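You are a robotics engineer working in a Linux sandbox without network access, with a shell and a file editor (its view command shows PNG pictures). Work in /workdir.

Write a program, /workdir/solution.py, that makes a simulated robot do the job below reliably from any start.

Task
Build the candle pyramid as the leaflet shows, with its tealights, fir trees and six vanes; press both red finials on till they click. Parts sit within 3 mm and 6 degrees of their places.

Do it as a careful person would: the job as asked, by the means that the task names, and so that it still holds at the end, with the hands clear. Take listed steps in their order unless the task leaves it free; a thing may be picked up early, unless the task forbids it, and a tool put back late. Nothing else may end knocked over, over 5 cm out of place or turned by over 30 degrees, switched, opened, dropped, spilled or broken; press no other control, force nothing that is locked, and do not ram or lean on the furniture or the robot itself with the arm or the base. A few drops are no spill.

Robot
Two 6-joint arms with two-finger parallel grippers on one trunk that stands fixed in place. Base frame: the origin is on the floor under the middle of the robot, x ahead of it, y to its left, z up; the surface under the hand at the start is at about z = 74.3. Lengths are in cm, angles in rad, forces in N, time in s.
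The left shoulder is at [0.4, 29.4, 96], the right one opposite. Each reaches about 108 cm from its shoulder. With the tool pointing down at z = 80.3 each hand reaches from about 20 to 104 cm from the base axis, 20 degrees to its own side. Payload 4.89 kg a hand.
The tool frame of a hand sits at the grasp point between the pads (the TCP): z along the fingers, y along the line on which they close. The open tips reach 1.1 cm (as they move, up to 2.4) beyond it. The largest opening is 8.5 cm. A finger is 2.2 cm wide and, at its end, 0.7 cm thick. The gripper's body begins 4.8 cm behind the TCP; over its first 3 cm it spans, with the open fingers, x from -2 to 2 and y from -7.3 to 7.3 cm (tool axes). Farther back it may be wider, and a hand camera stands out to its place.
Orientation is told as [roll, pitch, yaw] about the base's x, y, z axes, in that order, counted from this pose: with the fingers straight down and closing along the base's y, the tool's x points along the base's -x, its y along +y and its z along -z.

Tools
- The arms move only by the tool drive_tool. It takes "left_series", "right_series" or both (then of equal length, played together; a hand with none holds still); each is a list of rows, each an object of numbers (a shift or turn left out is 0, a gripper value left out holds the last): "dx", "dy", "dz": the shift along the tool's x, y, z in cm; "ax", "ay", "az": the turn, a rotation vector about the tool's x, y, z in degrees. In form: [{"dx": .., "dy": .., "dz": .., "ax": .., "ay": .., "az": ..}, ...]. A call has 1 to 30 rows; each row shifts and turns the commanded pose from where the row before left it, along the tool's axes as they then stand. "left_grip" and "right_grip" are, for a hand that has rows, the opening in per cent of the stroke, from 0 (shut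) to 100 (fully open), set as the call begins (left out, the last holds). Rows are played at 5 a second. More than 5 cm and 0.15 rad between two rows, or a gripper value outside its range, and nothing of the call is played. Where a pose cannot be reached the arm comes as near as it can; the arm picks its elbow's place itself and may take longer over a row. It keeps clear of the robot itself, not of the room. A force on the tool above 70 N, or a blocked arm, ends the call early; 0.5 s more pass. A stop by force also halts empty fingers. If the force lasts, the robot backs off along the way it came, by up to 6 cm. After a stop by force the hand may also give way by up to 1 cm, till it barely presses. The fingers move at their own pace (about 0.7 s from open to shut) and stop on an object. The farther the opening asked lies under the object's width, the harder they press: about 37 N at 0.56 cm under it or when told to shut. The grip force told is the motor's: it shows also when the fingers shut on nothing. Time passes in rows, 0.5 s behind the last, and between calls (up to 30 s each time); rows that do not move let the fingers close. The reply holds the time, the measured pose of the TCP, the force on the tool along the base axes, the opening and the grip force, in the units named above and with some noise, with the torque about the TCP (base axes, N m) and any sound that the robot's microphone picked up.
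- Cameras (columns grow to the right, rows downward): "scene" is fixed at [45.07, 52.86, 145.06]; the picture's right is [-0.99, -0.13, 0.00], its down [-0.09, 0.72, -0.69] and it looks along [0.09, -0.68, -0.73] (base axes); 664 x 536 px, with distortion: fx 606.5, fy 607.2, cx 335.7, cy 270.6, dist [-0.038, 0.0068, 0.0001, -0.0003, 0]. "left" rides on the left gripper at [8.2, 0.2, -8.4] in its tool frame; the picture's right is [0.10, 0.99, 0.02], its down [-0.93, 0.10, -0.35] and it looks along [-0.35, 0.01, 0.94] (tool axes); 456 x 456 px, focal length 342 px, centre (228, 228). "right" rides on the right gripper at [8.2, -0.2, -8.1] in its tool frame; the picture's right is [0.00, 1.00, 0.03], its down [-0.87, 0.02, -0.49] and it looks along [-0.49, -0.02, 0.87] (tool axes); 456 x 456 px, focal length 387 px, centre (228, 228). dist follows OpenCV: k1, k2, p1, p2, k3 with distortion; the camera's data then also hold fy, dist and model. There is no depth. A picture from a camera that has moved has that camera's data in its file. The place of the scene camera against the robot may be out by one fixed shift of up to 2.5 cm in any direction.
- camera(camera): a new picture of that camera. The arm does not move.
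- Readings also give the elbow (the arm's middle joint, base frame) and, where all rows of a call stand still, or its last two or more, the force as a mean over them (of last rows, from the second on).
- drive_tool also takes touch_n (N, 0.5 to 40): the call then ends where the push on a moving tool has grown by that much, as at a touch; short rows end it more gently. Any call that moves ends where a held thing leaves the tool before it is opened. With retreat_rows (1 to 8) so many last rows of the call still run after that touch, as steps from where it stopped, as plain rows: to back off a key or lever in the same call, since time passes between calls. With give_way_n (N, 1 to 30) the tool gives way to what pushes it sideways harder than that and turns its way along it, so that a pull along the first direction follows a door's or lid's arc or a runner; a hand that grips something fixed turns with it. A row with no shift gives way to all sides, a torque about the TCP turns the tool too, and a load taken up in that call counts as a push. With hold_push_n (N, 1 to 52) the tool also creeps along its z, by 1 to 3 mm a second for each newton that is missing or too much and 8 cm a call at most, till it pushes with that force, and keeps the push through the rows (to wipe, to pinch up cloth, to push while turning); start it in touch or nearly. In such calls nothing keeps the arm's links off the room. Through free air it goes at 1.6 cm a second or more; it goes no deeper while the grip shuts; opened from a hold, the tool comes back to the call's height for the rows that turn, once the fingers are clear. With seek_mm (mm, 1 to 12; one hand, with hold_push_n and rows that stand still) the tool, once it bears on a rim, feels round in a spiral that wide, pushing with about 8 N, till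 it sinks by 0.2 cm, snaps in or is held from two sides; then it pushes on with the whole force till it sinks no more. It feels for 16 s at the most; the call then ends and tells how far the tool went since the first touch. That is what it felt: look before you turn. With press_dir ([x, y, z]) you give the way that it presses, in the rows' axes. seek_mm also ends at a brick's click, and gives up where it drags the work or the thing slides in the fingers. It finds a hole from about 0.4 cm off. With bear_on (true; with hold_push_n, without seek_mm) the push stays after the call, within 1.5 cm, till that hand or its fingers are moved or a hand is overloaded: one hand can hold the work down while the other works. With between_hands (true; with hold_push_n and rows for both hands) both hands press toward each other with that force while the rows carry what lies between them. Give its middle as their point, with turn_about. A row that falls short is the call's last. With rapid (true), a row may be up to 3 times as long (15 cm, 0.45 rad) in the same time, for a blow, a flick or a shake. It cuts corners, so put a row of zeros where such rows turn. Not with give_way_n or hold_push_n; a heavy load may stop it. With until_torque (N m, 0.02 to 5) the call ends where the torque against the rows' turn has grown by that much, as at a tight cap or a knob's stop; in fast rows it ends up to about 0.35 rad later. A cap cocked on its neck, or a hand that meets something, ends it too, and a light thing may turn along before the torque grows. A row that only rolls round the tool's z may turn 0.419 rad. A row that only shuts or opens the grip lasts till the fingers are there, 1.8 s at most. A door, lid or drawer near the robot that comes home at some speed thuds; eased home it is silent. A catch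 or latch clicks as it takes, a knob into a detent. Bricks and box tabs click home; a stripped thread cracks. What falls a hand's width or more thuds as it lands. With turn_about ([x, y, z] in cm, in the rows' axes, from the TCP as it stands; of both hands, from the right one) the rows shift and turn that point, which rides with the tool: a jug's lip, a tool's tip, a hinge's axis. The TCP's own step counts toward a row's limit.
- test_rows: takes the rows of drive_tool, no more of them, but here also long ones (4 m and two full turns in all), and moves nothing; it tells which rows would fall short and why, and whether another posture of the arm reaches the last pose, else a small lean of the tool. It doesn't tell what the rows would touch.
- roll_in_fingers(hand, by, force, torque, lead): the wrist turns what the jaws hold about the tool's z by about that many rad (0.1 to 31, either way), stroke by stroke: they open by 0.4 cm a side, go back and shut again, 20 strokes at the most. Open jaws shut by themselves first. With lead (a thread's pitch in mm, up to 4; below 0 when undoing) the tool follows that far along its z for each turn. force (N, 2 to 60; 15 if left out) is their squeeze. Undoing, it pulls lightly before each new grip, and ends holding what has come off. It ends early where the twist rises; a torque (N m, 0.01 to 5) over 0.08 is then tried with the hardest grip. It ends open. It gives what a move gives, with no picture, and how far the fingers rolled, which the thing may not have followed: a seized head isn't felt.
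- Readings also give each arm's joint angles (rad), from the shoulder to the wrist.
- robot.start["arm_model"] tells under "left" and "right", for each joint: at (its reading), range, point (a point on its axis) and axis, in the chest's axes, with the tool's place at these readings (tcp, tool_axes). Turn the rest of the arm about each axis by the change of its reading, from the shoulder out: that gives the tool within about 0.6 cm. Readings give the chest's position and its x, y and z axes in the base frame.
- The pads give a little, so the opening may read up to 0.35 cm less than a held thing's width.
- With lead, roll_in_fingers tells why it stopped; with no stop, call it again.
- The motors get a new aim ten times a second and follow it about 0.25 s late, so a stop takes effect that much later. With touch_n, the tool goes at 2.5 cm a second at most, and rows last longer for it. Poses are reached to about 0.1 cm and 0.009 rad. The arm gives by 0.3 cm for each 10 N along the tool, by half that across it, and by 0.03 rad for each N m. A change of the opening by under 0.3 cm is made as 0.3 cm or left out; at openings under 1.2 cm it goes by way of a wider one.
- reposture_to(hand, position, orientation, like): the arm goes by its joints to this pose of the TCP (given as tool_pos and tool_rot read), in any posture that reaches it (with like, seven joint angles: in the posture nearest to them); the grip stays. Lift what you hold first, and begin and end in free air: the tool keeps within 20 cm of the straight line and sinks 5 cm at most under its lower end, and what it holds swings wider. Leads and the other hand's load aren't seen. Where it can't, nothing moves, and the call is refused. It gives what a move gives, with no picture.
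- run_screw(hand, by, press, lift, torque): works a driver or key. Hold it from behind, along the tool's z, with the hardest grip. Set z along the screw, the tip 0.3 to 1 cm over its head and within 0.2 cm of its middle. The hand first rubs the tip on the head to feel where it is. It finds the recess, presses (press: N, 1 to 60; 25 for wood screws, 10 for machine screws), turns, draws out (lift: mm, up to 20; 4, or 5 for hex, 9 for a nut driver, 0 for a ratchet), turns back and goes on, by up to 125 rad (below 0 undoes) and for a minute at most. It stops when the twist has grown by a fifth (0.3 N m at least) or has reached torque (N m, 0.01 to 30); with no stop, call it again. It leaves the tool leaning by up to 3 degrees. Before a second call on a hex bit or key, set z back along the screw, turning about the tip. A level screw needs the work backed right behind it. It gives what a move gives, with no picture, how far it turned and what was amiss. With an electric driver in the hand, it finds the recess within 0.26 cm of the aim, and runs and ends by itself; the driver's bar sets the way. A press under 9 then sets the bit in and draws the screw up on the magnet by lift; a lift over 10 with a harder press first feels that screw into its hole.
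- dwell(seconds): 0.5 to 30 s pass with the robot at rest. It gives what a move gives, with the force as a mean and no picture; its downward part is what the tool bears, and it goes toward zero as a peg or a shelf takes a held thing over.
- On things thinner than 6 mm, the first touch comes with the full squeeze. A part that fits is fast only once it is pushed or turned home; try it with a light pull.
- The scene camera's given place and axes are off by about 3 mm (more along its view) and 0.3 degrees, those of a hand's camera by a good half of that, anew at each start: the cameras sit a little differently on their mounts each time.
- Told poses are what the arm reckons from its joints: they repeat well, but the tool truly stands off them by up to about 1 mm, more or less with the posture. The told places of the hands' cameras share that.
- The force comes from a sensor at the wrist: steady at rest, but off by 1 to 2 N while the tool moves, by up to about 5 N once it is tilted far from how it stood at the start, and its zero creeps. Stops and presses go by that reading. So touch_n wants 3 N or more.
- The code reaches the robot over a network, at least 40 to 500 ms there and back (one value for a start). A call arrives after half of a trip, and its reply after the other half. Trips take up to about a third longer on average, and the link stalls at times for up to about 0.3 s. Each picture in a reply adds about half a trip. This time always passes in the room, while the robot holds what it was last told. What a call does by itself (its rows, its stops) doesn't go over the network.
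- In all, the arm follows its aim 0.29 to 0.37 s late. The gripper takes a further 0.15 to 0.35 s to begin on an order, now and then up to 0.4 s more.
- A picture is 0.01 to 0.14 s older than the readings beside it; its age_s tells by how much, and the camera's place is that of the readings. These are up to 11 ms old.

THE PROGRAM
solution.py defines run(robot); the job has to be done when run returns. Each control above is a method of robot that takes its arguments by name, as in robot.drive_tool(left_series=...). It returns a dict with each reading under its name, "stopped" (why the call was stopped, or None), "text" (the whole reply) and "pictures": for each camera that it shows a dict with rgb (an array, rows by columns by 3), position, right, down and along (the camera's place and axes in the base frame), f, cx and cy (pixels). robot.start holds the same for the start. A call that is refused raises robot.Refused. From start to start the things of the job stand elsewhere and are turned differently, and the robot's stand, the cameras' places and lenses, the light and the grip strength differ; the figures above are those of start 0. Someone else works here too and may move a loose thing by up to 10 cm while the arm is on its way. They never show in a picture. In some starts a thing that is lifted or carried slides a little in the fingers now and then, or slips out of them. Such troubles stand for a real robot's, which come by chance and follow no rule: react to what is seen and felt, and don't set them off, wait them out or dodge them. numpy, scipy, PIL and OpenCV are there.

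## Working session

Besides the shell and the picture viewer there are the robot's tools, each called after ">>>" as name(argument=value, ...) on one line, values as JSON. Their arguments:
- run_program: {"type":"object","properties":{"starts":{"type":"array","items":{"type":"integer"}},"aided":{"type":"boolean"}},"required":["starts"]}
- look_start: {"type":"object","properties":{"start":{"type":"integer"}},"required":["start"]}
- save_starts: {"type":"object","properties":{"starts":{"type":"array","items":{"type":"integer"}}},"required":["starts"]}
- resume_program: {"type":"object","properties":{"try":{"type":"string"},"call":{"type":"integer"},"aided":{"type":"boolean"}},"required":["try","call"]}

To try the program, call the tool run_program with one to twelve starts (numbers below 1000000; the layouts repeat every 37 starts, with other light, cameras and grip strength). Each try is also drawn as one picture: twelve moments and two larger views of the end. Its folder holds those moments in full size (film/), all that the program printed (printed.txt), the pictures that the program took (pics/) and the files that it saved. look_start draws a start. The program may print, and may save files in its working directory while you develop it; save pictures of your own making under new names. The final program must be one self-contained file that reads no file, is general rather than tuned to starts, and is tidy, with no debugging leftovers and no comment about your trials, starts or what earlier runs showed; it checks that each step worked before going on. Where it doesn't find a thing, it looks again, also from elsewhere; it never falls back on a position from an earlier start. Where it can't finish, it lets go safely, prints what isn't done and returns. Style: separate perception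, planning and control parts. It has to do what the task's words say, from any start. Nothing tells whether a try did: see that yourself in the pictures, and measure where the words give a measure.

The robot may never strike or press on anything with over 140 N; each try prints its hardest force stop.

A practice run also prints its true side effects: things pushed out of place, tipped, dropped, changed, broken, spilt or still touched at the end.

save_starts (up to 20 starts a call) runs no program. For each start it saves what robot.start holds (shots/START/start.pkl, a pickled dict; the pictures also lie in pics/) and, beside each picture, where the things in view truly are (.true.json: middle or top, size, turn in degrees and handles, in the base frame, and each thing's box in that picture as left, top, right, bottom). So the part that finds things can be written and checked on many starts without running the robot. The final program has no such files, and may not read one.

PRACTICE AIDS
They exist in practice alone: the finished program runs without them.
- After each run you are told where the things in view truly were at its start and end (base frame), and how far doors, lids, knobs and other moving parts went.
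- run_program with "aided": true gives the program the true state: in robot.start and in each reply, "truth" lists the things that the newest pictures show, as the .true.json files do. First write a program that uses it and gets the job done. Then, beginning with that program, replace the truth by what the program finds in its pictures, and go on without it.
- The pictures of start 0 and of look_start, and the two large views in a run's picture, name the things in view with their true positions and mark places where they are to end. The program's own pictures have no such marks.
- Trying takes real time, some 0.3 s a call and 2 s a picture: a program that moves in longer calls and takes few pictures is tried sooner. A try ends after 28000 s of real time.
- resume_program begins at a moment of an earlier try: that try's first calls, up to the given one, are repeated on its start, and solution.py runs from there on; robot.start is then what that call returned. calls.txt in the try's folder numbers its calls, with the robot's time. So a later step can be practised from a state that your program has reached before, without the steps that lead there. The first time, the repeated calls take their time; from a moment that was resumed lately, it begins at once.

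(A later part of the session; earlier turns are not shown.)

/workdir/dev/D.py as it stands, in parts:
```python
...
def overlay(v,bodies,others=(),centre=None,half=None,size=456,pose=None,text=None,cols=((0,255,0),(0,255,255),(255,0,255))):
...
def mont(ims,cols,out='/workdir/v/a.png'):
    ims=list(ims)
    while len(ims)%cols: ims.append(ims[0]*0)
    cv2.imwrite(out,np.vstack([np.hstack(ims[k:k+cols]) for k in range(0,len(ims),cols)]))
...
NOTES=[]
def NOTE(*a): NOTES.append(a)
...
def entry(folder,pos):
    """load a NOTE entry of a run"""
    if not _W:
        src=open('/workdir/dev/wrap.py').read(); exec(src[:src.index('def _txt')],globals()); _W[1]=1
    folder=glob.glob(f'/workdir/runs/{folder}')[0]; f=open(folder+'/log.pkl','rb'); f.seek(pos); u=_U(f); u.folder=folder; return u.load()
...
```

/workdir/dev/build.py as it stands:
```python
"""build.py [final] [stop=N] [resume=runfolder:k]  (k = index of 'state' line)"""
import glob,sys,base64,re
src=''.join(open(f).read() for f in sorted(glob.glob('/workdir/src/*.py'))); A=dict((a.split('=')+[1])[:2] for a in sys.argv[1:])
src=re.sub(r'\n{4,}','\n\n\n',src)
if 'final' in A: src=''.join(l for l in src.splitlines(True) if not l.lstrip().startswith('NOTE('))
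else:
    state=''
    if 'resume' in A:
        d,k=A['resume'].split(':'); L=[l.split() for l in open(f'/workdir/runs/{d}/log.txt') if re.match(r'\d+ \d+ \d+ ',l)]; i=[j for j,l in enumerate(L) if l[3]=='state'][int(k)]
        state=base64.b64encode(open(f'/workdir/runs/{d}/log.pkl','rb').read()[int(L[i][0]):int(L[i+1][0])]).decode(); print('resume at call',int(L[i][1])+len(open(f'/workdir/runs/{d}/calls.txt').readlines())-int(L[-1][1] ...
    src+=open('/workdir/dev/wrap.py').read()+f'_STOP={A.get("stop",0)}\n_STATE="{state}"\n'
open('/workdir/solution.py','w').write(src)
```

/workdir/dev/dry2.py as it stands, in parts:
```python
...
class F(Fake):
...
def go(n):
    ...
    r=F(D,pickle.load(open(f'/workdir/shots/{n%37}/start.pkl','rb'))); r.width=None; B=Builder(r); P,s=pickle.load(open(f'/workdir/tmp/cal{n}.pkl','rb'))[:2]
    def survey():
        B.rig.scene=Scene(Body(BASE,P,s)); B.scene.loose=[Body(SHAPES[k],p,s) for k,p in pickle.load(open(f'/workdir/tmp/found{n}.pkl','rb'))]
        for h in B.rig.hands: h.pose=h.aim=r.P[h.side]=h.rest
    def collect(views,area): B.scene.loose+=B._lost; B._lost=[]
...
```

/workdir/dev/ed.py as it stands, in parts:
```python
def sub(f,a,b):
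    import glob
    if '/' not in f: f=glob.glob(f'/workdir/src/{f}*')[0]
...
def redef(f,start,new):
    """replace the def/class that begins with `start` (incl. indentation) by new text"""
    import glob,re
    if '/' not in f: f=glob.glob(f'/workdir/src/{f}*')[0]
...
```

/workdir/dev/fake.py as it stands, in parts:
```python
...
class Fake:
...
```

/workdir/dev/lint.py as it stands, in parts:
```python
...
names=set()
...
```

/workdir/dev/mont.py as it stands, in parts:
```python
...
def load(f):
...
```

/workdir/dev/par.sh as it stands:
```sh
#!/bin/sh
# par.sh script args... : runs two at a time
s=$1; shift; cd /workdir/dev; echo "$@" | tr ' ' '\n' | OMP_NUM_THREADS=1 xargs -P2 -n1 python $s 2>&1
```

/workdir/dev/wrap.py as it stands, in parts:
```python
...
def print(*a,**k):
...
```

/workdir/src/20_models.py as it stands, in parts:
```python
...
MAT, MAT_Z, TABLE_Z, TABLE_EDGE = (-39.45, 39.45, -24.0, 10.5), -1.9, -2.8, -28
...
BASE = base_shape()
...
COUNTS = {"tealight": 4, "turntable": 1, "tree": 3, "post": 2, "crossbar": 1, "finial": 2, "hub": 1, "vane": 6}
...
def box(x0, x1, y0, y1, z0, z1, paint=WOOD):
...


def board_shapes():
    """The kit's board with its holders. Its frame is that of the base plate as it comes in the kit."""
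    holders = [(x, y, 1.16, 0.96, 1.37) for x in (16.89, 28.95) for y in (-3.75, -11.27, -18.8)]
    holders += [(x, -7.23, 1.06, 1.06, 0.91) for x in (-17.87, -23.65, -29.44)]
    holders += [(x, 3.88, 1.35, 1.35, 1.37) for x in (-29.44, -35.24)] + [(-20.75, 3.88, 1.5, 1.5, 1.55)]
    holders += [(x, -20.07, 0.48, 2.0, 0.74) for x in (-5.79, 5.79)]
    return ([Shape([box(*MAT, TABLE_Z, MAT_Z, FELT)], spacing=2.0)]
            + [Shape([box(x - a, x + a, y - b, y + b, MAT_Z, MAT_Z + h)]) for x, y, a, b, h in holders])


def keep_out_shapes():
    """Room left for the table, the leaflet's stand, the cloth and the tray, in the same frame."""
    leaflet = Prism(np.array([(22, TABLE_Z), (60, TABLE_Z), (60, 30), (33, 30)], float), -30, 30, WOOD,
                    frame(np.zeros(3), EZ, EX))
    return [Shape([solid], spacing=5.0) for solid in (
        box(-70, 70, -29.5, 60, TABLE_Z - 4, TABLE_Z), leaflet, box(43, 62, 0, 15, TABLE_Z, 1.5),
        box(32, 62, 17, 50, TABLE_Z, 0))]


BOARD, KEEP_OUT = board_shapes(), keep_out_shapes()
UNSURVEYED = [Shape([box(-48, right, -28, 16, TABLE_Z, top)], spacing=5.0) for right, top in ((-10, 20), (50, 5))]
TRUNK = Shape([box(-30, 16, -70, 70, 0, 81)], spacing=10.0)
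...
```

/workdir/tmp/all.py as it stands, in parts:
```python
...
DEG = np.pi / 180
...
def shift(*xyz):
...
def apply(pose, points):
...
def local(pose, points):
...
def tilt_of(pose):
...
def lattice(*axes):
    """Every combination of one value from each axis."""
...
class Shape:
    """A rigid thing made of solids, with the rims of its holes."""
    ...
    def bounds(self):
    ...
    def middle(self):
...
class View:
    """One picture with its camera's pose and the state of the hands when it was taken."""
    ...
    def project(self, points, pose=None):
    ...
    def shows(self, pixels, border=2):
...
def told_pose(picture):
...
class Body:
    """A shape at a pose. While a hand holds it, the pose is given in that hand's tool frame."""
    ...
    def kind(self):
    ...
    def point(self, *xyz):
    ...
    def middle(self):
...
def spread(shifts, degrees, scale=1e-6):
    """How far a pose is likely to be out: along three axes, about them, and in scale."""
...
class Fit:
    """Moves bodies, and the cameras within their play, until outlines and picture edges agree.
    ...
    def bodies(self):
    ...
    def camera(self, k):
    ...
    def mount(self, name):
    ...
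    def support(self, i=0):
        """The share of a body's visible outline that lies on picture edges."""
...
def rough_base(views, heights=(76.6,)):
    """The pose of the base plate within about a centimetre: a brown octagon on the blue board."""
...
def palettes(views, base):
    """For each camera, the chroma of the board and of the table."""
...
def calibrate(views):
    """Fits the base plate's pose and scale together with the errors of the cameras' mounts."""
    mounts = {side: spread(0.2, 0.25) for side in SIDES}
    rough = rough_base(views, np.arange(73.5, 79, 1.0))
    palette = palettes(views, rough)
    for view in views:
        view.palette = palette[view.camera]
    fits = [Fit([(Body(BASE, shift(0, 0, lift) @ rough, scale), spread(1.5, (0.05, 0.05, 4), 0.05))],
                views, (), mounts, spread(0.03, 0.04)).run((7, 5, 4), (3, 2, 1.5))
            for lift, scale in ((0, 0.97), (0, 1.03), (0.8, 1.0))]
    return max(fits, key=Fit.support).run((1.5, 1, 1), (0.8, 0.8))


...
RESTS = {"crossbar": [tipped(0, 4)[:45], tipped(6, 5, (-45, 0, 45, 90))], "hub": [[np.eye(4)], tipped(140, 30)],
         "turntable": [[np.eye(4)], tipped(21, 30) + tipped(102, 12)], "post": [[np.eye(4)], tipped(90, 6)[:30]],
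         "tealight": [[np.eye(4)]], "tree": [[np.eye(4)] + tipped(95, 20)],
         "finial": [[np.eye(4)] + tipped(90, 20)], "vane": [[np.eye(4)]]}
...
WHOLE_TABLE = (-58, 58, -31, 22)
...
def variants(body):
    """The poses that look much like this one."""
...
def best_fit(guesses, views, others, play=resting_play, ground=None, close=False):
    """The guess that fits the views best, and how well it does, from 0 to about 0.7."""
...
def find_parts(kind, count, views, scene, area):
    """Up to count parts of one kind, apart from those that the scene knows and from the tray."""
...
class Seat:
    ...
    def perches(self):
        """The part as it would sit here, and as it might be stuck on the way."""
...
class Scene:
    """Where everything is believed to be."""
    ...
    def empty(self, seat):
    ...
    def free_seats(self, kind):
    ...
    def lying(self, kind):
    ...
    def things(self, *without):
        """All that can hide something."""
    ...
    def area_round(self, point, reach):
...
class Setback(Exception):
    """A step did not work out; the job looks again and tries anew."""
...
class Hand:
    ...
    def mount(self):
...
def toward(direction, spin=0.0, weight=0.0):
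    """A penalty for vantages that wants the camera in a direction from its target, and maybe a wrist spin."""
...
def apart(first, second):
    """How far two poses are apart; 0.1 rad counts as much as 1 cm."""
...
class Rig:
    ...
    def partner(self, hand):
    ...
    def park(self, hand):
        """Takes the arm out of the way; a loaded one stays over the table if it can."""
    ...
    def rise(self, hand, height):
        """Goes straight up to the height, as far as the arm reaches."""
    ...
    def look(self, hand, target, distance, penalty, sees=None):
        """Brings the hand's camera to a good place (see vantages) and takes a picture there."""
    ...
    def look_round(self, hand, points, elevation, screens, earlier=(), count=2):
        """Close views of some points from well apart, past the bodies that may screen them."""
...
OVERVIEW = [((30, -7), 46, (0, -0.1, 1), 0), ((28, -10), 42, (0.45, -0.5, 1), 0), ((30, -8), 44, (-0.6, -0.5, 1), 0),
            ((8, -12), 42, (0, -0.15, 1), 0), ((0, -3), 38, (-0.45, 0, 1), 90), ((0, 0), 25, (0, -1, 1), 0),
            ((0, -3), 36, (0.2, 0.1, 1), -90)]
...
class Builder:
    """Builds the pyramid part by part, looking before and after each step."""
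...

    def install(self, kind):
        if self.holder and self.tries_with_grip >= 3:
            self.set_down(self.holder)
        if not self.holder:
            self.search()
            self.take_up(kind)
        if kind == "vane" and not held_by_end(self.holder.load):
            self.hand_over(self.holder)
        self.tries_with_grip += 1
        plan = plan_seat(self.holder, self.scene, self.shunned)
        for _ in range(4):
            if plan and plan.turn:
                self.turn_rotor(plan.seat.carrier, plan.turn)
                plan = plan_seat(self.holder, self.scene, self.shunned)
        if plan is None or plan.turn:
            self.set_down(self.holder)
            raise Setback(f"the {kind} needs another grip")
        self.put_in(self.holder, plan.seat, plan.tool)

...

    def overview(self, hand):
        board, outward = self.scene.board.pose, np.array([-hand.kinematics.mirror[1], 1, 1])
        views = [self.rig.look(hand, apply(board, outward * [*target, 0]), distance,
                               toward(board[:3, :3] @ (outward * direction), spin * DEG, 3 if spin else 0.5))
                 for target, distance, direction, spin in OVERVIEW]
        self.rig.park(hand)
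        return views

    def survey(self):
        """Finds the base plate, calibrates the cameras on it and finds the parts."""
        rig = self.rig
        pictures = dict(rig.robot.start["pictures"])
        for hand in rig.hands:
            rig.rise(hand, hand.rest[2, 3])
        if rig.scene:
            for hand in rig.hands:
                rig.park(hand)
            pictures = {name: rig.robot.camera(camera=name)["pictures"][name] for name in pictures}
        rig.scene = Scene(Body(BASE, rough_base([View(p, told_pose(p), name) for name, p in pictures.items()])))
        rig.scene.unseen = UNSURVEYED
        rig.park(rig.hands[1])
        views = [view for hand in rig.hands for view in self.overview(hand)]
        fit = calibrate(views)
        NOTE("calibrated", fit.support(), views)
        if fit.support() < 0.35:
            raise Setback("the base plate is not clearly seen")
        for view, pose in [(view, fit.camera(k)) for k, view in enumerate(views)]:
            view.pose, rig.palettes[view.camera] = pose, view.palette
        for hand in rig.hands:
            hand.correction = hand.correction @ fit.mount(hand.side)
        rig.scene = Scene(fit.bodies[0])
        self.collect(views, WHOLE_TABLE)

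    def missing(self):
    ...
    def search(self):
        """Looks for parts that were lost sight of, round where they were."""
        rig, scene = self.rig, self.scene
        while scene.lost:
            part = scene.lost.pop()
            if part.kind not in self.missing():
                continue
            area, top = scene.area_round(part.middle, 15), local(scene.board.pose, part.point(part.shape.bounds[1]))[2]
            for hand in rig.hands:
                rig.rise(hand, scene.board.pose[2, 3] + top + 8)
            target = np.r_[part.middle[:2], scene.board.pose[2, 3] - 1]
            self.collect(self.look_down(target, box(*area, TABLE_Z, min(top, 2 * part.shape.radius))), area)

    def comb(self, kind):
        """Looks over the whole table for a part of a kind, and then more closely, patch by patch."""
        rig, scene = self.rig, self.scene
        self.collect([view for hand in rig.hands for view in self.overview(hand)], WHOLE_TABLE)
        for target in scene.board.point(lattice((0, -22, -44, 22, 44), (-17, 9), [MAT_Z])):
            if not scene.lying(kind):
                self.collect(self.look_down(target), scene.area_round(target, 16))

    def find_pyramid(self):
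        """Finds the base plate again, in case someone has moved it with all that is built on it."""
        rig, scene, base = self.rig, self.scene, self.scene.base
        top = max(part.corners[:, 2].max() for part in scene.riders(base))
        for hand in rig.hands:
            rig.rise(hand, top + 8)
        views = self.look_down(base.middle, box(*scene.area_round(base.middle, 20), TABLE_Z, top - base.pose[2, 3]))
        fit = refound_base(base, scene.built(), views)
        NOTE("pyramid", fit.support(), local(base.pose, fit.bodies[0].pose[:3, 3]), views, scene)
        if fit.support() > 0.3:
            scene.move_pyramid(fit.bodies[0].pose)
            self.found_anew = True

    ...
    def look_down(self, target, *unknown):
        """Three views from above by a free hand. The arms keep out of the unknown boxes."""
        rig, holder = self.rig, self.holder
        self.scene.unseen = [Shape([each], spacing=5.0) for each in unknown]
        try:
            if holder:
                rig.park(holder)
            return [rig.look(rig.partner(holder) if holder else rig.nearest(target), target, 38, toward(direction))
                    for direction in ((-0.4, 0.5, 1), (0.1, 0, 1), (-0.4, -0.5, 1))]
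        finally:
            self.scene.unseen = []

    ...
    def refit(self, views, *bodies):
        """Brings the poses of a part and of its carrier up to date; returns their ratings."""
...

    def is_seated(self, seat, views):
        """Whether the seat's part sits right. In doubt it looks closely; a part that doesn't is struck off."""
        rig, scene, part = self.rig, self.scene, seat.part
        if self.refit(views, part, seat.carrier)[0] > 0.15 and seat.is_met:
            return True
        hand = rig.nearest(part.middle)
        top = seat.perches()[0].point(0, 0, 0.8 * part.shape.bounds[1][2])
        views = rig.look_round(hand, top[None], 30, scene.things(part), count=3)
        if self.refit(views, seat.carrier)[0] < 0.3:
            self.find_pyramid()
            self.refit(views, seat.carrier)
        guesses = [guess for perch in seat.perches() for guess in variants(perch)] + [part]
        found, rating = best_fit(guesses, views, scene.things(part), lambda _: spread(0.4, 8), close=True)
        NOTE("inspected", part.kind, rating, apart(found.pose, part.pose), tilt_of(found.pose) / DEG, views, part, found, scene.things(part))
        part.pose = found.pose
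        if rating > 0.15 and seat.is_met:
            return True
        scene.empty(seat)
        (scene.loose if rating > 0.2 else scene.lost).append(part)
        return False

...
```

View /workdir/v/a.png

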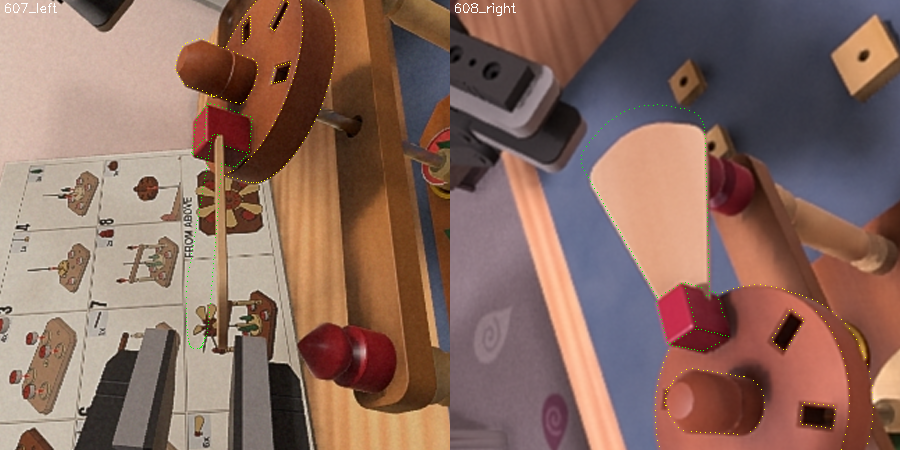

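```bash
cd /workdir/dev; cat > e.py <<'E'
from ed import *
sub('35','''    fits = [Fit([(Body(BASE, shift(0, 0, lift) @ rough, scale), spread(1.5, (0.05, 0.05, 4), 0.05))],
                views, (), mounts, spread(0.03, 0.04)).run((7, 5, 4), (3, 2, 1.5))
            for lift, scale in ((0, 0.97), (0, 1.03), (0.8, 1.0))]
    return max(fits, key=Fit.support).run((1.5, 1, 1), (0.8, 0.8))
''','''    fits = [Fit([(Body(BASE, rough @ shift(0, back, lift), scale), spread(1.5, (0.05, 0.05, 4), 0.05))],
                views, (), mounts, spread(0.03, 0.04)).run((7, 5, 4), (4, 3, 3), (2, 2, 1.5))
            for back, lift, scale in lattice((0.1, 1.1), (-0.3, 0.7), (0.975, 1.025))]
    return max(fits, key=Fit.support).run((1.5, 1, 1), (0.8, 0.8))
''')
sub('20','''def board_shapes():''','''def zone(*limits):
    return Shape([box(*limits)], spacing=5.0)


def board_shapes():''')
sub('20','''    return [Shape([solid], spacing=5.0) for solid in (
        box(-70, 70, -29.5, 60, TABLE_Z - 4, TABLE_Z), leaflet, box(43, 62, 0, 15, TABLE_Z, 1.5),
        box(32, 62, 17, 50, TABLE_Z, 0))]
''','''    return [zone(-70, 70, -29.5, 60, TABLE_Z - 4, TABLE_Z), Shape([leaflet], spacing=5.0),
            zone(43, 62, 0, 15, TABLE_Z, 1.5), zone(32, 62, 17, 50, TABLE_Z, 0)]
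''')
sub('20','''UNSURVEYED = [Shape([box(-48, right, -28, 16, TABLE_Z, top)], spacing=5.0) for right, top in ((-10, 20), (50, 5))]''',
 '''UNSURVEYED = [zone(-48, -10, -28, 16, TABLE_Z, 20), zone(-48, 50, -28, 16, TABLE_Z, 5)]''')
redef('80','    def overview(','''
    def overview(self):
        """Pictures of the whole board, each half by its own hand."""
        board, views = self.scene.board.pose, []
        for hand in self.rig.hands:
            outward = np.array([-hand.kinematics.mirror[1], 1, 1])
            views += [self.rig.look(hand, apply(board, outward * [*target, 0]), distance,
                                    toward(board[:3, :3] @ (outward * direction), spin * DEG, 3 if spin else 0.5))
                      for target, distance, direction, spin in OVERVIEW]
            self.rig.park(hand)
        return views
''')
redef('80','    def survey(','''
    def survey(self):
        """Finds the base plate, calibrates the cameras on it and finds the parts."""
        rig = self.rig
        for hand in rig.hands:
            rig.rise(hand, hand.rest[2, 3])
        if not rig.scene:
            views = [View(picture, told_pose(picture), name) for name, picture in rig.robot.start["pictures"].items()]
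            rig.scene = Scene(Body(BASE, rough_base(views)))
        rig.scene.unseen = UNSURVEYED
        rig.park(rig.hands[1])
        views = self.overview()
        fit = calibrate(views)
        rig.scene = Scene(fit.bodies[0])
        NOTE("calibrated", fit.support(), views)
        if fit.support() < 0.35:
            raise Setback("the base plate is not clearly seen")
        for view, pose in [(view, fit.camera(k)) for k, view in enumerate(views)]:
            view.pose, rig.palettes[view.camera] = pose, view.palette
        for hand in rig.hands:
            hand.correction = hand.correction @ fit.mount(hand.side)
        self.collect(views, WHOLE_TABLE)
        self.comb(*COUNTS)
''')
redef('80','    def comb(','''
    def comb(self, *kinds):
        """Looks over the table patch by patch for as long as a part of these kinds is missing."""
        for target in self.scene.board.point(lattice((0, -22, -44, 22, 44), (-17, 9), [MAT_Z])):
            if self.missing().keys() & kinds:
                self.collect(self.look_down(target, *UNSURVEYED), self.scene.area_round(target, 16))
''')
sub('80','''        if not scene.lying(kind):
            self.comb(kind)
''','''        if not scene.lying(kind):
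            self.collect(self.overview(), WHOLE_TABLE)
            self.comb(kind)
''')
sub('80','self.look_down(target, box(*area,','self.look_down(target, zone(*area,')
sub('80','self.look_down(base.middle, box(*scene','self.look_down(base.middle, zone(*scene')
sub('80','''The arms keep out of the unknown boxes."""
        rig, holder = self.rig, self.holder
        self.scene.unseen = [Shape([each], spacing=5.0) for each in unknown]
''','''The arms keep out of the unknown zones."""
        rig, holder, self.scene.unseen = self.rig, self.holder, unknown
''')
redef('80','    def is_seated(','''
    def scrutinise(self, hand, seat):
        """Finds a seat's part in close views, whether it is home or stuck on the way; returns its rating."""
        scene, part = self.scene, seat.part
        top = seat.perches()[0].point(*part.shape.middle[:2], 0.8 * part.shape.bounds[1][2])
        views = self.rig.look_round(hand, top[None], 30, scene.things(part), count=3)
        if self.refit(views, seat.carrier)[0] < 0.3:
            self.find_pyramid()
            self.refit(views, seat.carrier)
        guesses = [guess for perch in seat.perches() for guess in variants(perch)] + [part]
        found, rating = best_fit(guesses, views, scene.things(part), lambda _: spread(0.4, 8), close=True)
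        NOTE("inspected", part.kind, rating, apart(found.pose, part.pose), tilt_of(found.pose) / DEG, views, part, found, scene.things(part))
        part.pose = found.pose
        return rating

    def is_seated(self, seat, views):
        """Whether the seat's part sits right. In doubt both hands look closely; a part that doesn't is struck off."""
        scene, part, nearest = self.scene, seat.part, self.rig.nearest(seat.part.middle)
        rating = self.refit(views, part, seat.carrier)[0]
        for hand in (nearest, self.rig.partner(nearest)):
            if rating < 0.28 or not seat.is_met:
                rating = self.scrutinise(hand, seat)
        if rating > 0.15 and seat.is_met:
            return True
        scene.empty(seat)
        (scene.loose if rating > 0.2 else scene.lost).append(part)
        return False
''')
sub('80','''    def install(self, kind):
''','''    def install(self, kind):
        """Fills one free seat of a kind."""
        if not self.scene.free_seats(kind):
            return
''')
E
python e.py; cat > q.py <<'E'
from D import *
F=[f for f in sorted(glob.glob('/workdir/runs/0[23]*/log.txt')) if int(f.split('/')[3][:3])>=26]
seen={}
for f in F: seen[f.split('start')[1]]=f
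for f in list(seen.values())[int(sys.argv[1])::2]:
    run=f.split('/')[3]
    l=[l for l in open(f) if ' calibrated ' in l]
    if not l: continue
    e=entry(run,int(l[0].split()[0])); t=time.process_time()
    fit=calibrate(e[2])
    print(run[9:],f'{e[1]:.2f}>{fit.support():.2f}',f'{abs(fit.values[1:3,:3]).max():.2f}',end=' | ')
print(time.process_time()-t)
E
./par.sh q.py 0 1; grep -h -B1 " placed " ../runs/03[5-8]*/log.txt | grep refit | awk '$6<0.33{print $5,$6}' | sort | uniq -c | tr '\n' ';'; cat dry2.py | head -40
```

```text
26 0.53>0.53 0.32 | 28 0.57>0.57 0.25 | 33 0.60>0.60 0.15 | 4 0.58>0.58 0.22 | 19 0.51>0.54 0.37 | 25 0.58>0.58 0.15 | 36 0.60>0.60 0.21 | 1 0.60>0.60 0.09 | 452 0.53>0.58 0.31 | 562 0.57>0.57 0.35 | 788 0.55>0.55 0.25 | 902 0.58>0.59 0.28 | 1016 0.55>0.55 0.47 | 223 0.54>0.56 0.21 | 1021 0.50>0.50 0.37 | 1135 0.33>0.48 0.32 | 1356 0.60>0.60 0.29 | 3.8355158660000015
12 0.61>0.61 0.31 | 27 0.54>0.54 0.38 | 3 0.52>0.57 0.15 | 34 0.59>0.59 0.14 | 18 0.56>0.56 0.09 | 20 0.57>0.57 0.13 | 35 0.59>0.59 0.21 | 0 0.51>0.51 0.47 | 2 0.45>0.57 0.28 | 449 0.58>0.58 0.53 | 675 0.57>0.57 0.24 | 793 0.58>0.58 0.29 | 1001 0.55>0.55 0.19 | 111 0.57>0.57 0.23 | 336 0.58>0.58 0.38 | 1131 0.55>0.55 0.33 | 1244 0.58>0.58 0.19 | 906 0.57>0.57 0.45 | 3.7161492150000015
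      1 finial 0.32;      1 post 0.31;      1 tealight 0.28;      1 tree 0.26;      1 vane 0.19;      1 vane 0.24;      2 vane 0.25;      1 vane 0.26;      1 vane 0.28;      3 vane 0.31;      1 vane 0.32;"""dry run of the job with perception stubbed: dry2.py starts..."""
import D,sys,time,pickle,traceback
from D import *
from fake import Fake
class F(Fake):
    def drive_tool(s,**k):
        r=Fake.drive_tool(s,**k)
        for d in SIDES:
            if d+'_grip' in k and s.width is not None and s.w[d]<s.width: s.w[d]=r[d+'_gripper_width']=s.width
            r[d+'_grip_force']=20
        return r
D.time=type("T",(),{"sleep":staticmethod(lambda s:None)})
D.is_gone=lambda *a:False
D.best_fit=lambda g,*a,**k:(g[0],.5)
D.fit_together=lambda b,*a:[(x,.5) for x in b]
D.spin_of=lambda *a:0.
_c=Builder.close_on
def co(s,hand,tool,grasp,**a):
    s.rig.robot.width=grasp.width
    try: _c(s,hand,tool,grasp,**a)
    finally: s.rig.robot.width=None
Builder.close_on=co
_p=Rig.press
def pr(s,*a,**k): s.snaps+=1
Rig.press=pr
EXP=[]
_d=Rig.drive
def dr(s,hand,poses,*a,**k):
    if hand.load and len(poses)>3 and 'touch_n' not in k:
        p=local(s.scene.base.pose,carried(np.array(poses),hand.load.middle[None])[:,0]); EXP.append((hand.load.kind,np.minimum(np.exp(-(p[:,1]+28)/(3+.25*np.maximum(p[:,2],0))),1),p[:,2]))
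    return _d(s,hand,poses,*a,**k)
Rig.drive=dr
def go(n):
    EXP.clear()
    r=F(D,pickle.load(open(f'/workdir/shots/{n%37}/start.pkl','rb'))); r.width=None; B=Builder(r); P,s=pickle.load(open(f'/workdir/tmp/cal{n}.pkl','rb'))[:2]
    def survey():
        B.rig.scene=Scene(Body(BASE,P,s)); B.scene.loose=[Body(SHAPES[k],p,s) for k,p in pickle.load(open(f'/workdir/tmp/found{n}.pkl','rb'))]
        for h in B.rig.hands: h.pose=h.aim=r.P[h.side]=h.rest
    def collect(views,area): B.scene.loose+=B._lost; B._lost=[]
    _s=B.search
```

```bash
cd /workdir/dev; sed -n 40,70p dry2.py; cat > q.py <<'E'
from D import *
if sys.argv[1]=='a':
    V=entry('038_start1135',706)[2]; fit=calibrate(V)
    for v,p in [(v,fit.camera(k)) for k,v in enumerate(V)]: v.pose=p
    sc=Scene(fit.bodies[0]); NOTES.clear()
    for kind in RESTS: sc.loose+=find_parts(kind,COUNTS[kind],V,sc,WHOLE_TABLE)
    print(len(sc.loose),NOTES)
    print([(b.kind,b.middle.round(1).tolist(),round(tilt_of(b.pose)/DEG)) for b in sc.loose if b.kind in('turntable','post','tree','crossbar')])
else:
    import D
    from fake import Fake
    D.time=type("T",(),{"sleep":staticmethod(lambda s:None)})
    for n in (0,1,3,4,12,17,21,25):
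        r=Fake(D,pickle.load(open(f'/workdir/shots/{n%37}/start.pkl','rb'))); B=Builder(r); P,s=pickle.load(open(f'/workdir/tmp/cal{n}.pkl','rb'))[:2]
        B.rig.scene=Scene(Body(BASE,P,s))
        for h in B.rig.hands: h.pose=h.aim=r.P[h.side]=h.rest
        got=[]; B.collect=lambda v,a: got.append(1)
        try: B.comb(*COUNTS); print(n,'ok',len(got))
        except Setback as e: print(n,len(got),e)
E
./par.sh q.py a b
```

```text
    _s=B.search
    def search(): B._lost=[p.at(shift(0,0,.5)@p.pose) for p in B.scene.lost]; _s()
    B.survey=survey; B.collect=collect; B.search=search; t=time.time(); NOTES.clear(); msgs=[]; D.print=lambda m:msgs.append(f'[{len(B.scene.built())}]'+m[9:])
    try: B.build()
    except Setback as e: msgs.append('STOP '+str(e))
    print(n,'built',len(B.scene.built()),'sim',round(r.t),'cpu',round(time.time()-t),'turns',sum(a[0]=='turning' for a in NOTES),{m:msgs.count(m) for m in msgs},flush=True)
    print('   tiers',[sum(a[0]=='route' and a[2]==m for a in NOTES) for m in (1.8,1.2,.6)],'rows',sum(len(e[1]) for e in EXP))
    return B
if __name__=='__main__':
    for n in map(int,sys.argv[1:]): go(n)
Traceback (most recent call last):
  File "/workdir/dev/q.py", line 18, in <module>
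    try: B.comb(*COUNTS); print(n,'ok',len(got))
         ~~~~~~^^^^^^^^^
  File "/workdir/tmp/all.py", line 2483, in comb
    self.collect(self.look_down(target, *UNSURVEYED), self.scene.area_round(target, 16))
                 ~~~~~~~~~~~~~~^^^^^^^^^^^^^^^^^^^^^
  File "/workdir/tmp/all.py", line 2509, in look_down
    return [rig.look(rig.partner(holder) if holder else rig.nearest(target), target, 38, toward(direction))
            ~~~~~~~~^^^^^^^^^^^^^^^^^^^^^^^^^^^^^^^^^^^^^^^^^^^^^^^^^^^^^^^^^^^^^^^^^^^^^^^^^^^^^^^^^^^^^^^
  File "/workdir/tmp/all.py", line 2306, in look
    self.go(hand, pose)
    ~~~~~~~^^^^^^^^^^^^
  File "/workdir/tmp/all.py", line 2218, in go
    if self.travel(hand, goal, opening):
       ~~~~~~~~~~~^^^^^^^^^^^^^^^^^^^^^
  File "/workdir/tmp/all.py", line 2209, in travel
    self.drive(hand, poses, opening)
    ~~~~~~~~~~^^^^^^^^^^^^^^^^^^^^^^
  File "/workdir/tmp/all.py", line 2178, in drive
    each.read(reply)
    ~~~~~~~~~^^^^^^^
  File "/workdir/tmp/all.py", line 1540, in read
    self.squeeze = reply[f"{self.side}_grip_force"]
                   ~~~~~^^^^^^^^^^^^^^^^^^^^^^^^^^^
KeyError: 'left_grip_force'
19 [('crossbar', array([0.65, 0.33, 0.33, 0.26])), ('hub', array([0.54, 0.15, 0.13, 0.09])), ('turntable', array([0.56, 0.06, 0.05, 0.02])), ('post', array([0.4 , 0.33, 0.07, 0.05, 0.04])), ('tealight', array([0.45, 0.38, 0.38, 0.36, 0.06, 0.05, 0.03])), ('tree', array([0.37, 0.37, 0.34, 0.04, 0.02, 0.01])), ('finial', array([0.58, 0.55, 0.15, 0.13, 0.11])), ('vane', array([0.51, 0.51, 0.5 , 0.49, 0.46, 0.14, 0.11, 0.1 , 0.1 ]))]
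[('crossbar', [39.4, -2.1, 76.3], 2), ('turntable', [50.5, 24.3, 85.5], 0), ('post', [59.1, 32.0, 83.2], 0), ('post', [58.0, 37.9, 83.2], 0), ('tree', [53.6, 18.3, 78.2], 1), ('tree', [52.8, 34.7, 78.3], 1), ('tree', [44.4, 6.7, 78.2], 1)]
```

```bash
cd /workdir/dev; grep -n "^WHOLE_TABLE" ../src/*.py; sed -n '/def area_round/,$p' ../src/45_scene.py; sed -n '/^class Evidence/,/^def spun/p' ../src/40_find.py | head -105; cat > q.py <<'E'
from D import *
if sys.argv[1]=='a':
    V=entry('038_start1135',706)[2]; fit=calibrate(V)
    for v,p in [(v,fit.camera(k)) for k,v in enumerate(V)]: v.pose=p
    c=np.array([42.4,-39.2,75.1]); print(local(fit.bodies[0].pose,c)/fit.bodies[0].scale)
    mont([overlay(v,[],centre=c,half=8,size=300,text=v.name) for v in V if v.shows(v.project(c),-20)],4)
else:
    import D
    from dry2 import F
    for n in (0,1,3,4,12,17,21,25):
        r=F(D,pickle.load(open(f'/workdir/shots/{n%37}/start.pkl','rb'))); r.width=None; B=Builder(r); P,s=pickle.load(open(f'/workdir/tmp/cal{n}.pkl','rb'))[:2]
        B.rig.scene=Scene(Body(BASE,P,s))
        for h in B.rig.hands: h.pose=h.aim=r.P[h.side]=h.rest
        got=[]; B.collect=lambda v,a: got.append(1)
        try: B.comb(*COUNTS); print(n,'ok',len(got))
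        except Setback as e: print(n,len(got),e)
E
./par.sh q.py a b | tail -12
```

```text
../src/40_find.py:124:WHOLE_TABLE = (-58, 58, -31, 22)
    def area_round(self, point, reach):
        x, y, _ = local(self.board.pose, point)
        return x - reach, x + reach, max(y - reach, WHOLE_TABLE[2]), min(y + reach, WHOLE_TABLE[3])
class Evidence:
    """Paint that no known thing explains: per view, and averaged on level grids over the board."""

    STEP = 0.4

    def __init__(self, views, scene, area):
        self.views, self.scene, self.board, self.cache = views, scene, scene.board, {}
        self.corner = np.array([area[0], area[2], 0.0])
        self.cells = int((area[1] - area[0]) / self.STEP), int((area[3] - area[2]) / self.STEP)
        x, y = np.meshgrid(*(self.corner[k] + self.STEP * np.arange(self.cells[k]) for k in (0, 1)))
        self.ground = np.dstack([x, y, 0 * x]) / scene.board.scale
        self.ground[..., 2] = scene.ground_level(scene.board.point(self.ground))
        grown = lambda view, bodies: cv2.dilate(covered(view, bodies), np.ones((3, 3))).astype(np.float32)
        self.open = [1 - grown(view, [*scene.loose, *scene.built(), *view.fingers]) for view in views]
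        self.alike = [{WOOD: grown(view, scene.holders), BROWN: grown(view, [scene.base])} for view in views]
        self.off_board = [1 - covered(view, [scene.board]) for view in views]

    def gain(self, k, paint):
        """How much each pixel of a view speaks for the paint, and how much it counts."""
        if (k, paint) not in self.cache:
            view = self.views[k]
            alike = np.maximum(self.alike[k].get(paint, 0), self.off_board[k] * view.paint(TABLE))
            weight = self.open[k] * (1 - 0.8 * alike * view.paint(paint))
            self.cache[k, paint] = np.dstack([view.paint(paint) * (1 - alike) * weight, weight]).astype(np.float32)
        return self.cache[k, paint]

    def level(self, paint, layer):
        if ("level", paint, layer) not in self.cache:
            total = 0
            for k, view in enumerate(self.views):
                plane = inverse(view.pose) @ self.board.pose @ shift(self.corner + layer * self.STEP * EZ)
                lens = np.array([[view.focal[0], 0, view.centre[0]], [0, view.focal[1], view.centre[1]], EZ])
                warp = lens @ (plane[:3, [0, 1, 3]] * [self.STEP, self.STEP, 1])
                total = total + cv2.warpPerspective(self.gain(k, paint), warp, self.cells,
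                                                    flags=cv2.INTER_LINEAR | cv2.WARP_INVERSE_MAP)
            self.cache["level", paint, layer] = np.pad(total[..., 0] / (total[..., 1] + 0.4), 40)
        return self.cache["level", paint, layer]

    def sweep(self, probes, rotations, count):
        """The best places for a set of probes (x, y, z, paint, weight) in any of the rotations."""
        width, height = self.cells
        best, choice, poses = np.zeros((height, width), np.float32), np.zeros((height, width), int), []
        for rotation, floor in itertools.product(rotations, (TABLE_Z, -2.35, MAT_Z, -1.2, -0.55, 0.1, 0.85, 1.6)):
            points, paints, weights, lowest = probes(rotation)
            poses.append(shift(0, 0, self.board.scale * (floor - lowest)) @ rotation)
            cells = np.round(self.board.scale * (points + (floor - lowest) * EZ) / self.STEP).astype(int)
            score = np.float32(-0.06 * abs(self.ground[..., 2] - floor))
            for (x, y, layer), paint, weight in zip(cells + [40, 40, 0], paints, weights):
                cv2.scaleAdd(self.level(paint, layer)[y:y + height, x:x + width], weight, score, score)
            choice[score > best] = len(poses) - 1
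            best = np.maximum(best, score)
        places = self.board.scale * self.ground.reshape(-1, 3) * [1, 1, 0]
        return [self.board.pose @ shift(places[k]) @ poses[choice.flat[k]] for k in peaks(best, count)]

    def rims(self, anchors, rims):
        """For each guess, how clearly wood ends between the inner and the outer points of its rim.

        rims(eye, rows) gives those points (2 x guesses x points x 3) for the guesses in view.
        """
        total, count = np.zeros((2, len(anchors)))
        for k, view in enumerate(self.views):
            rows = view.shows(view.project(anchors))
            if rows.any():
                pixels = view.project(rims(view.eye, rows))
                colour, gain = sample(view.channels, pixels), sample(self.gain(k, WOOD), pixels)[..., 0]
                contrast, weight = norm(colour[0] - colour[1]), view.shows(pixels[0]) * sample(self.open[k], pixels[0])
                edge = sample(view.paint(WOOD), pixels[0]) * contrast / (contrast + 15)
                total[rows] += (weight * (edge + 0.3 * (gain[0] - gain[1]))).mean(1)
                count[rows] += weight.mean(1)
        return total / (count + 0.5)


def probes_of(shape):
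    """Probes about a shape's middle: inside it they look for its paint, beside it for none."""
    skin = shape.skin[shape.skin[:, 6] < FELT]

    def probes(rotation):
        points, normals = apply(rotation, skin[:, :3] - shape.middle), apply(rotation, skin[:, 3:6])
        core = np.flatnonzero(normals[:, 2] > -0.3)
        beside = points + 0.8 * unit((normals + 0.05 * points) * [1, 1, 0])
        halo = np.flatnonzero(shape.distance(local(rotation, beside) + shape.middle) > 0.5)
        core, halo = (rows[np.unique((np.arange(n) * 0.618 % 1 * len(rows)).astype(int))]
                      for rows, n in ((core, 40), (halo, 30)))
        return (np.vstack([points[core] - 0.25 * normals[core], beside[halo]]),
                skin[np.r_[core, halo], 6].astype(int),
                np.r_[np.full(len(core), 1 / len(core)), np.full(len(halo), -0.8 / len(halo))],
                apply(rotation, shape.skin[:, :3] - shape.middle)[:, 2].min())

    return probes


def tipped(degrees, step, rolls=(0,)):
    return [turn(EZ * yaw * DEG) @ turn(EY * degrees * DEG) @ turn(EX * roll * DEG)
            for roll in rolls for yaw in range(0, 360, step)]


# The ways in which each kind of part can rest, the usual ones first.
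RESTS = {"crossbar": [tipped(0, 4)[:45], tipped(6, 5, (-45, 0, 45, 90))], "hub": [[np.eye(4)], tipped(140, 30)],
         "turntable": [[np.eye(4)], tipped(21, 30) + tipped(102, 12)], "post": [[np.eye(4)], tipped(90, 6)[:30]],
         "tealight": [[np.eye(4)]], "tree": [[np.eye(4)] + tipped(95, 20)],
         "finial": [[np.eye(4)] + tipped(90, 20)], "vane": [[np.eye(4)]]}
RED_LUMP = Shape([Lathe([(0, 0), (0.7, 0), (0.7, 1.2), (0, 1.2)], RED)])
HOLES = {"turntable": (TREE_HOLES, 120), "hub": ([apply(pose, x * EX) for pose in SLOTS for x in (-0.25, 0.25)], 60)}
WHOLE_TABLE = (-58, 58, -31, 22)
VANE_FLIP = about(BLADE[:3, 3], turn(EX * np.pi))
[ 35.04 -25.    -1.77]
0 ok 10
1 ok 10
3 ok 10
4 ok 10
12 ok 10
17 ok 10
Traceback (most recent call last):
  File "/workdir/dev/q.py", line 11, in <module>
    r=F(D,pickle.load(open(f'/workdir/shots/{n%37}/start.pkl','rb'))); r.width=None; B=Builder(r); P,s=pickle.load(open(f'/workdir/tmp/cal{n}.pkl','rb'))[:2]
                                                                                                                   ~~~~^^^^^^^^^^^^^^^^^^^^^^^^^^^^^^^^^
FileNotFoundError: [Errno 2] No such file or directory: '/workdir/tmp/cal21.pkl'
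```

View /workdir/v/a.png

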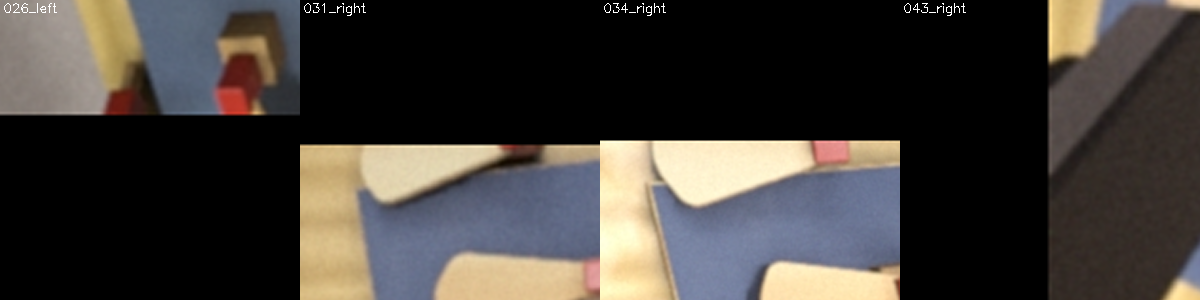

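```bash
cd /workdir && dev/par.sh dry2.py 4 17 | tail -5 && python dev/build.py final && python dev/lint.py && python dev/build.py
```

```text
17 built 20 sim 1250 cpu 120 turns 4 {}
   tiers [178, 0, 0] rows 838
4 built 20 sim 1288 cpu 134 turns 4 {}
   tiers [184, 0, 0] rows 1031
once: ['__getitem__']
2777 lines; triple blanks 0
```

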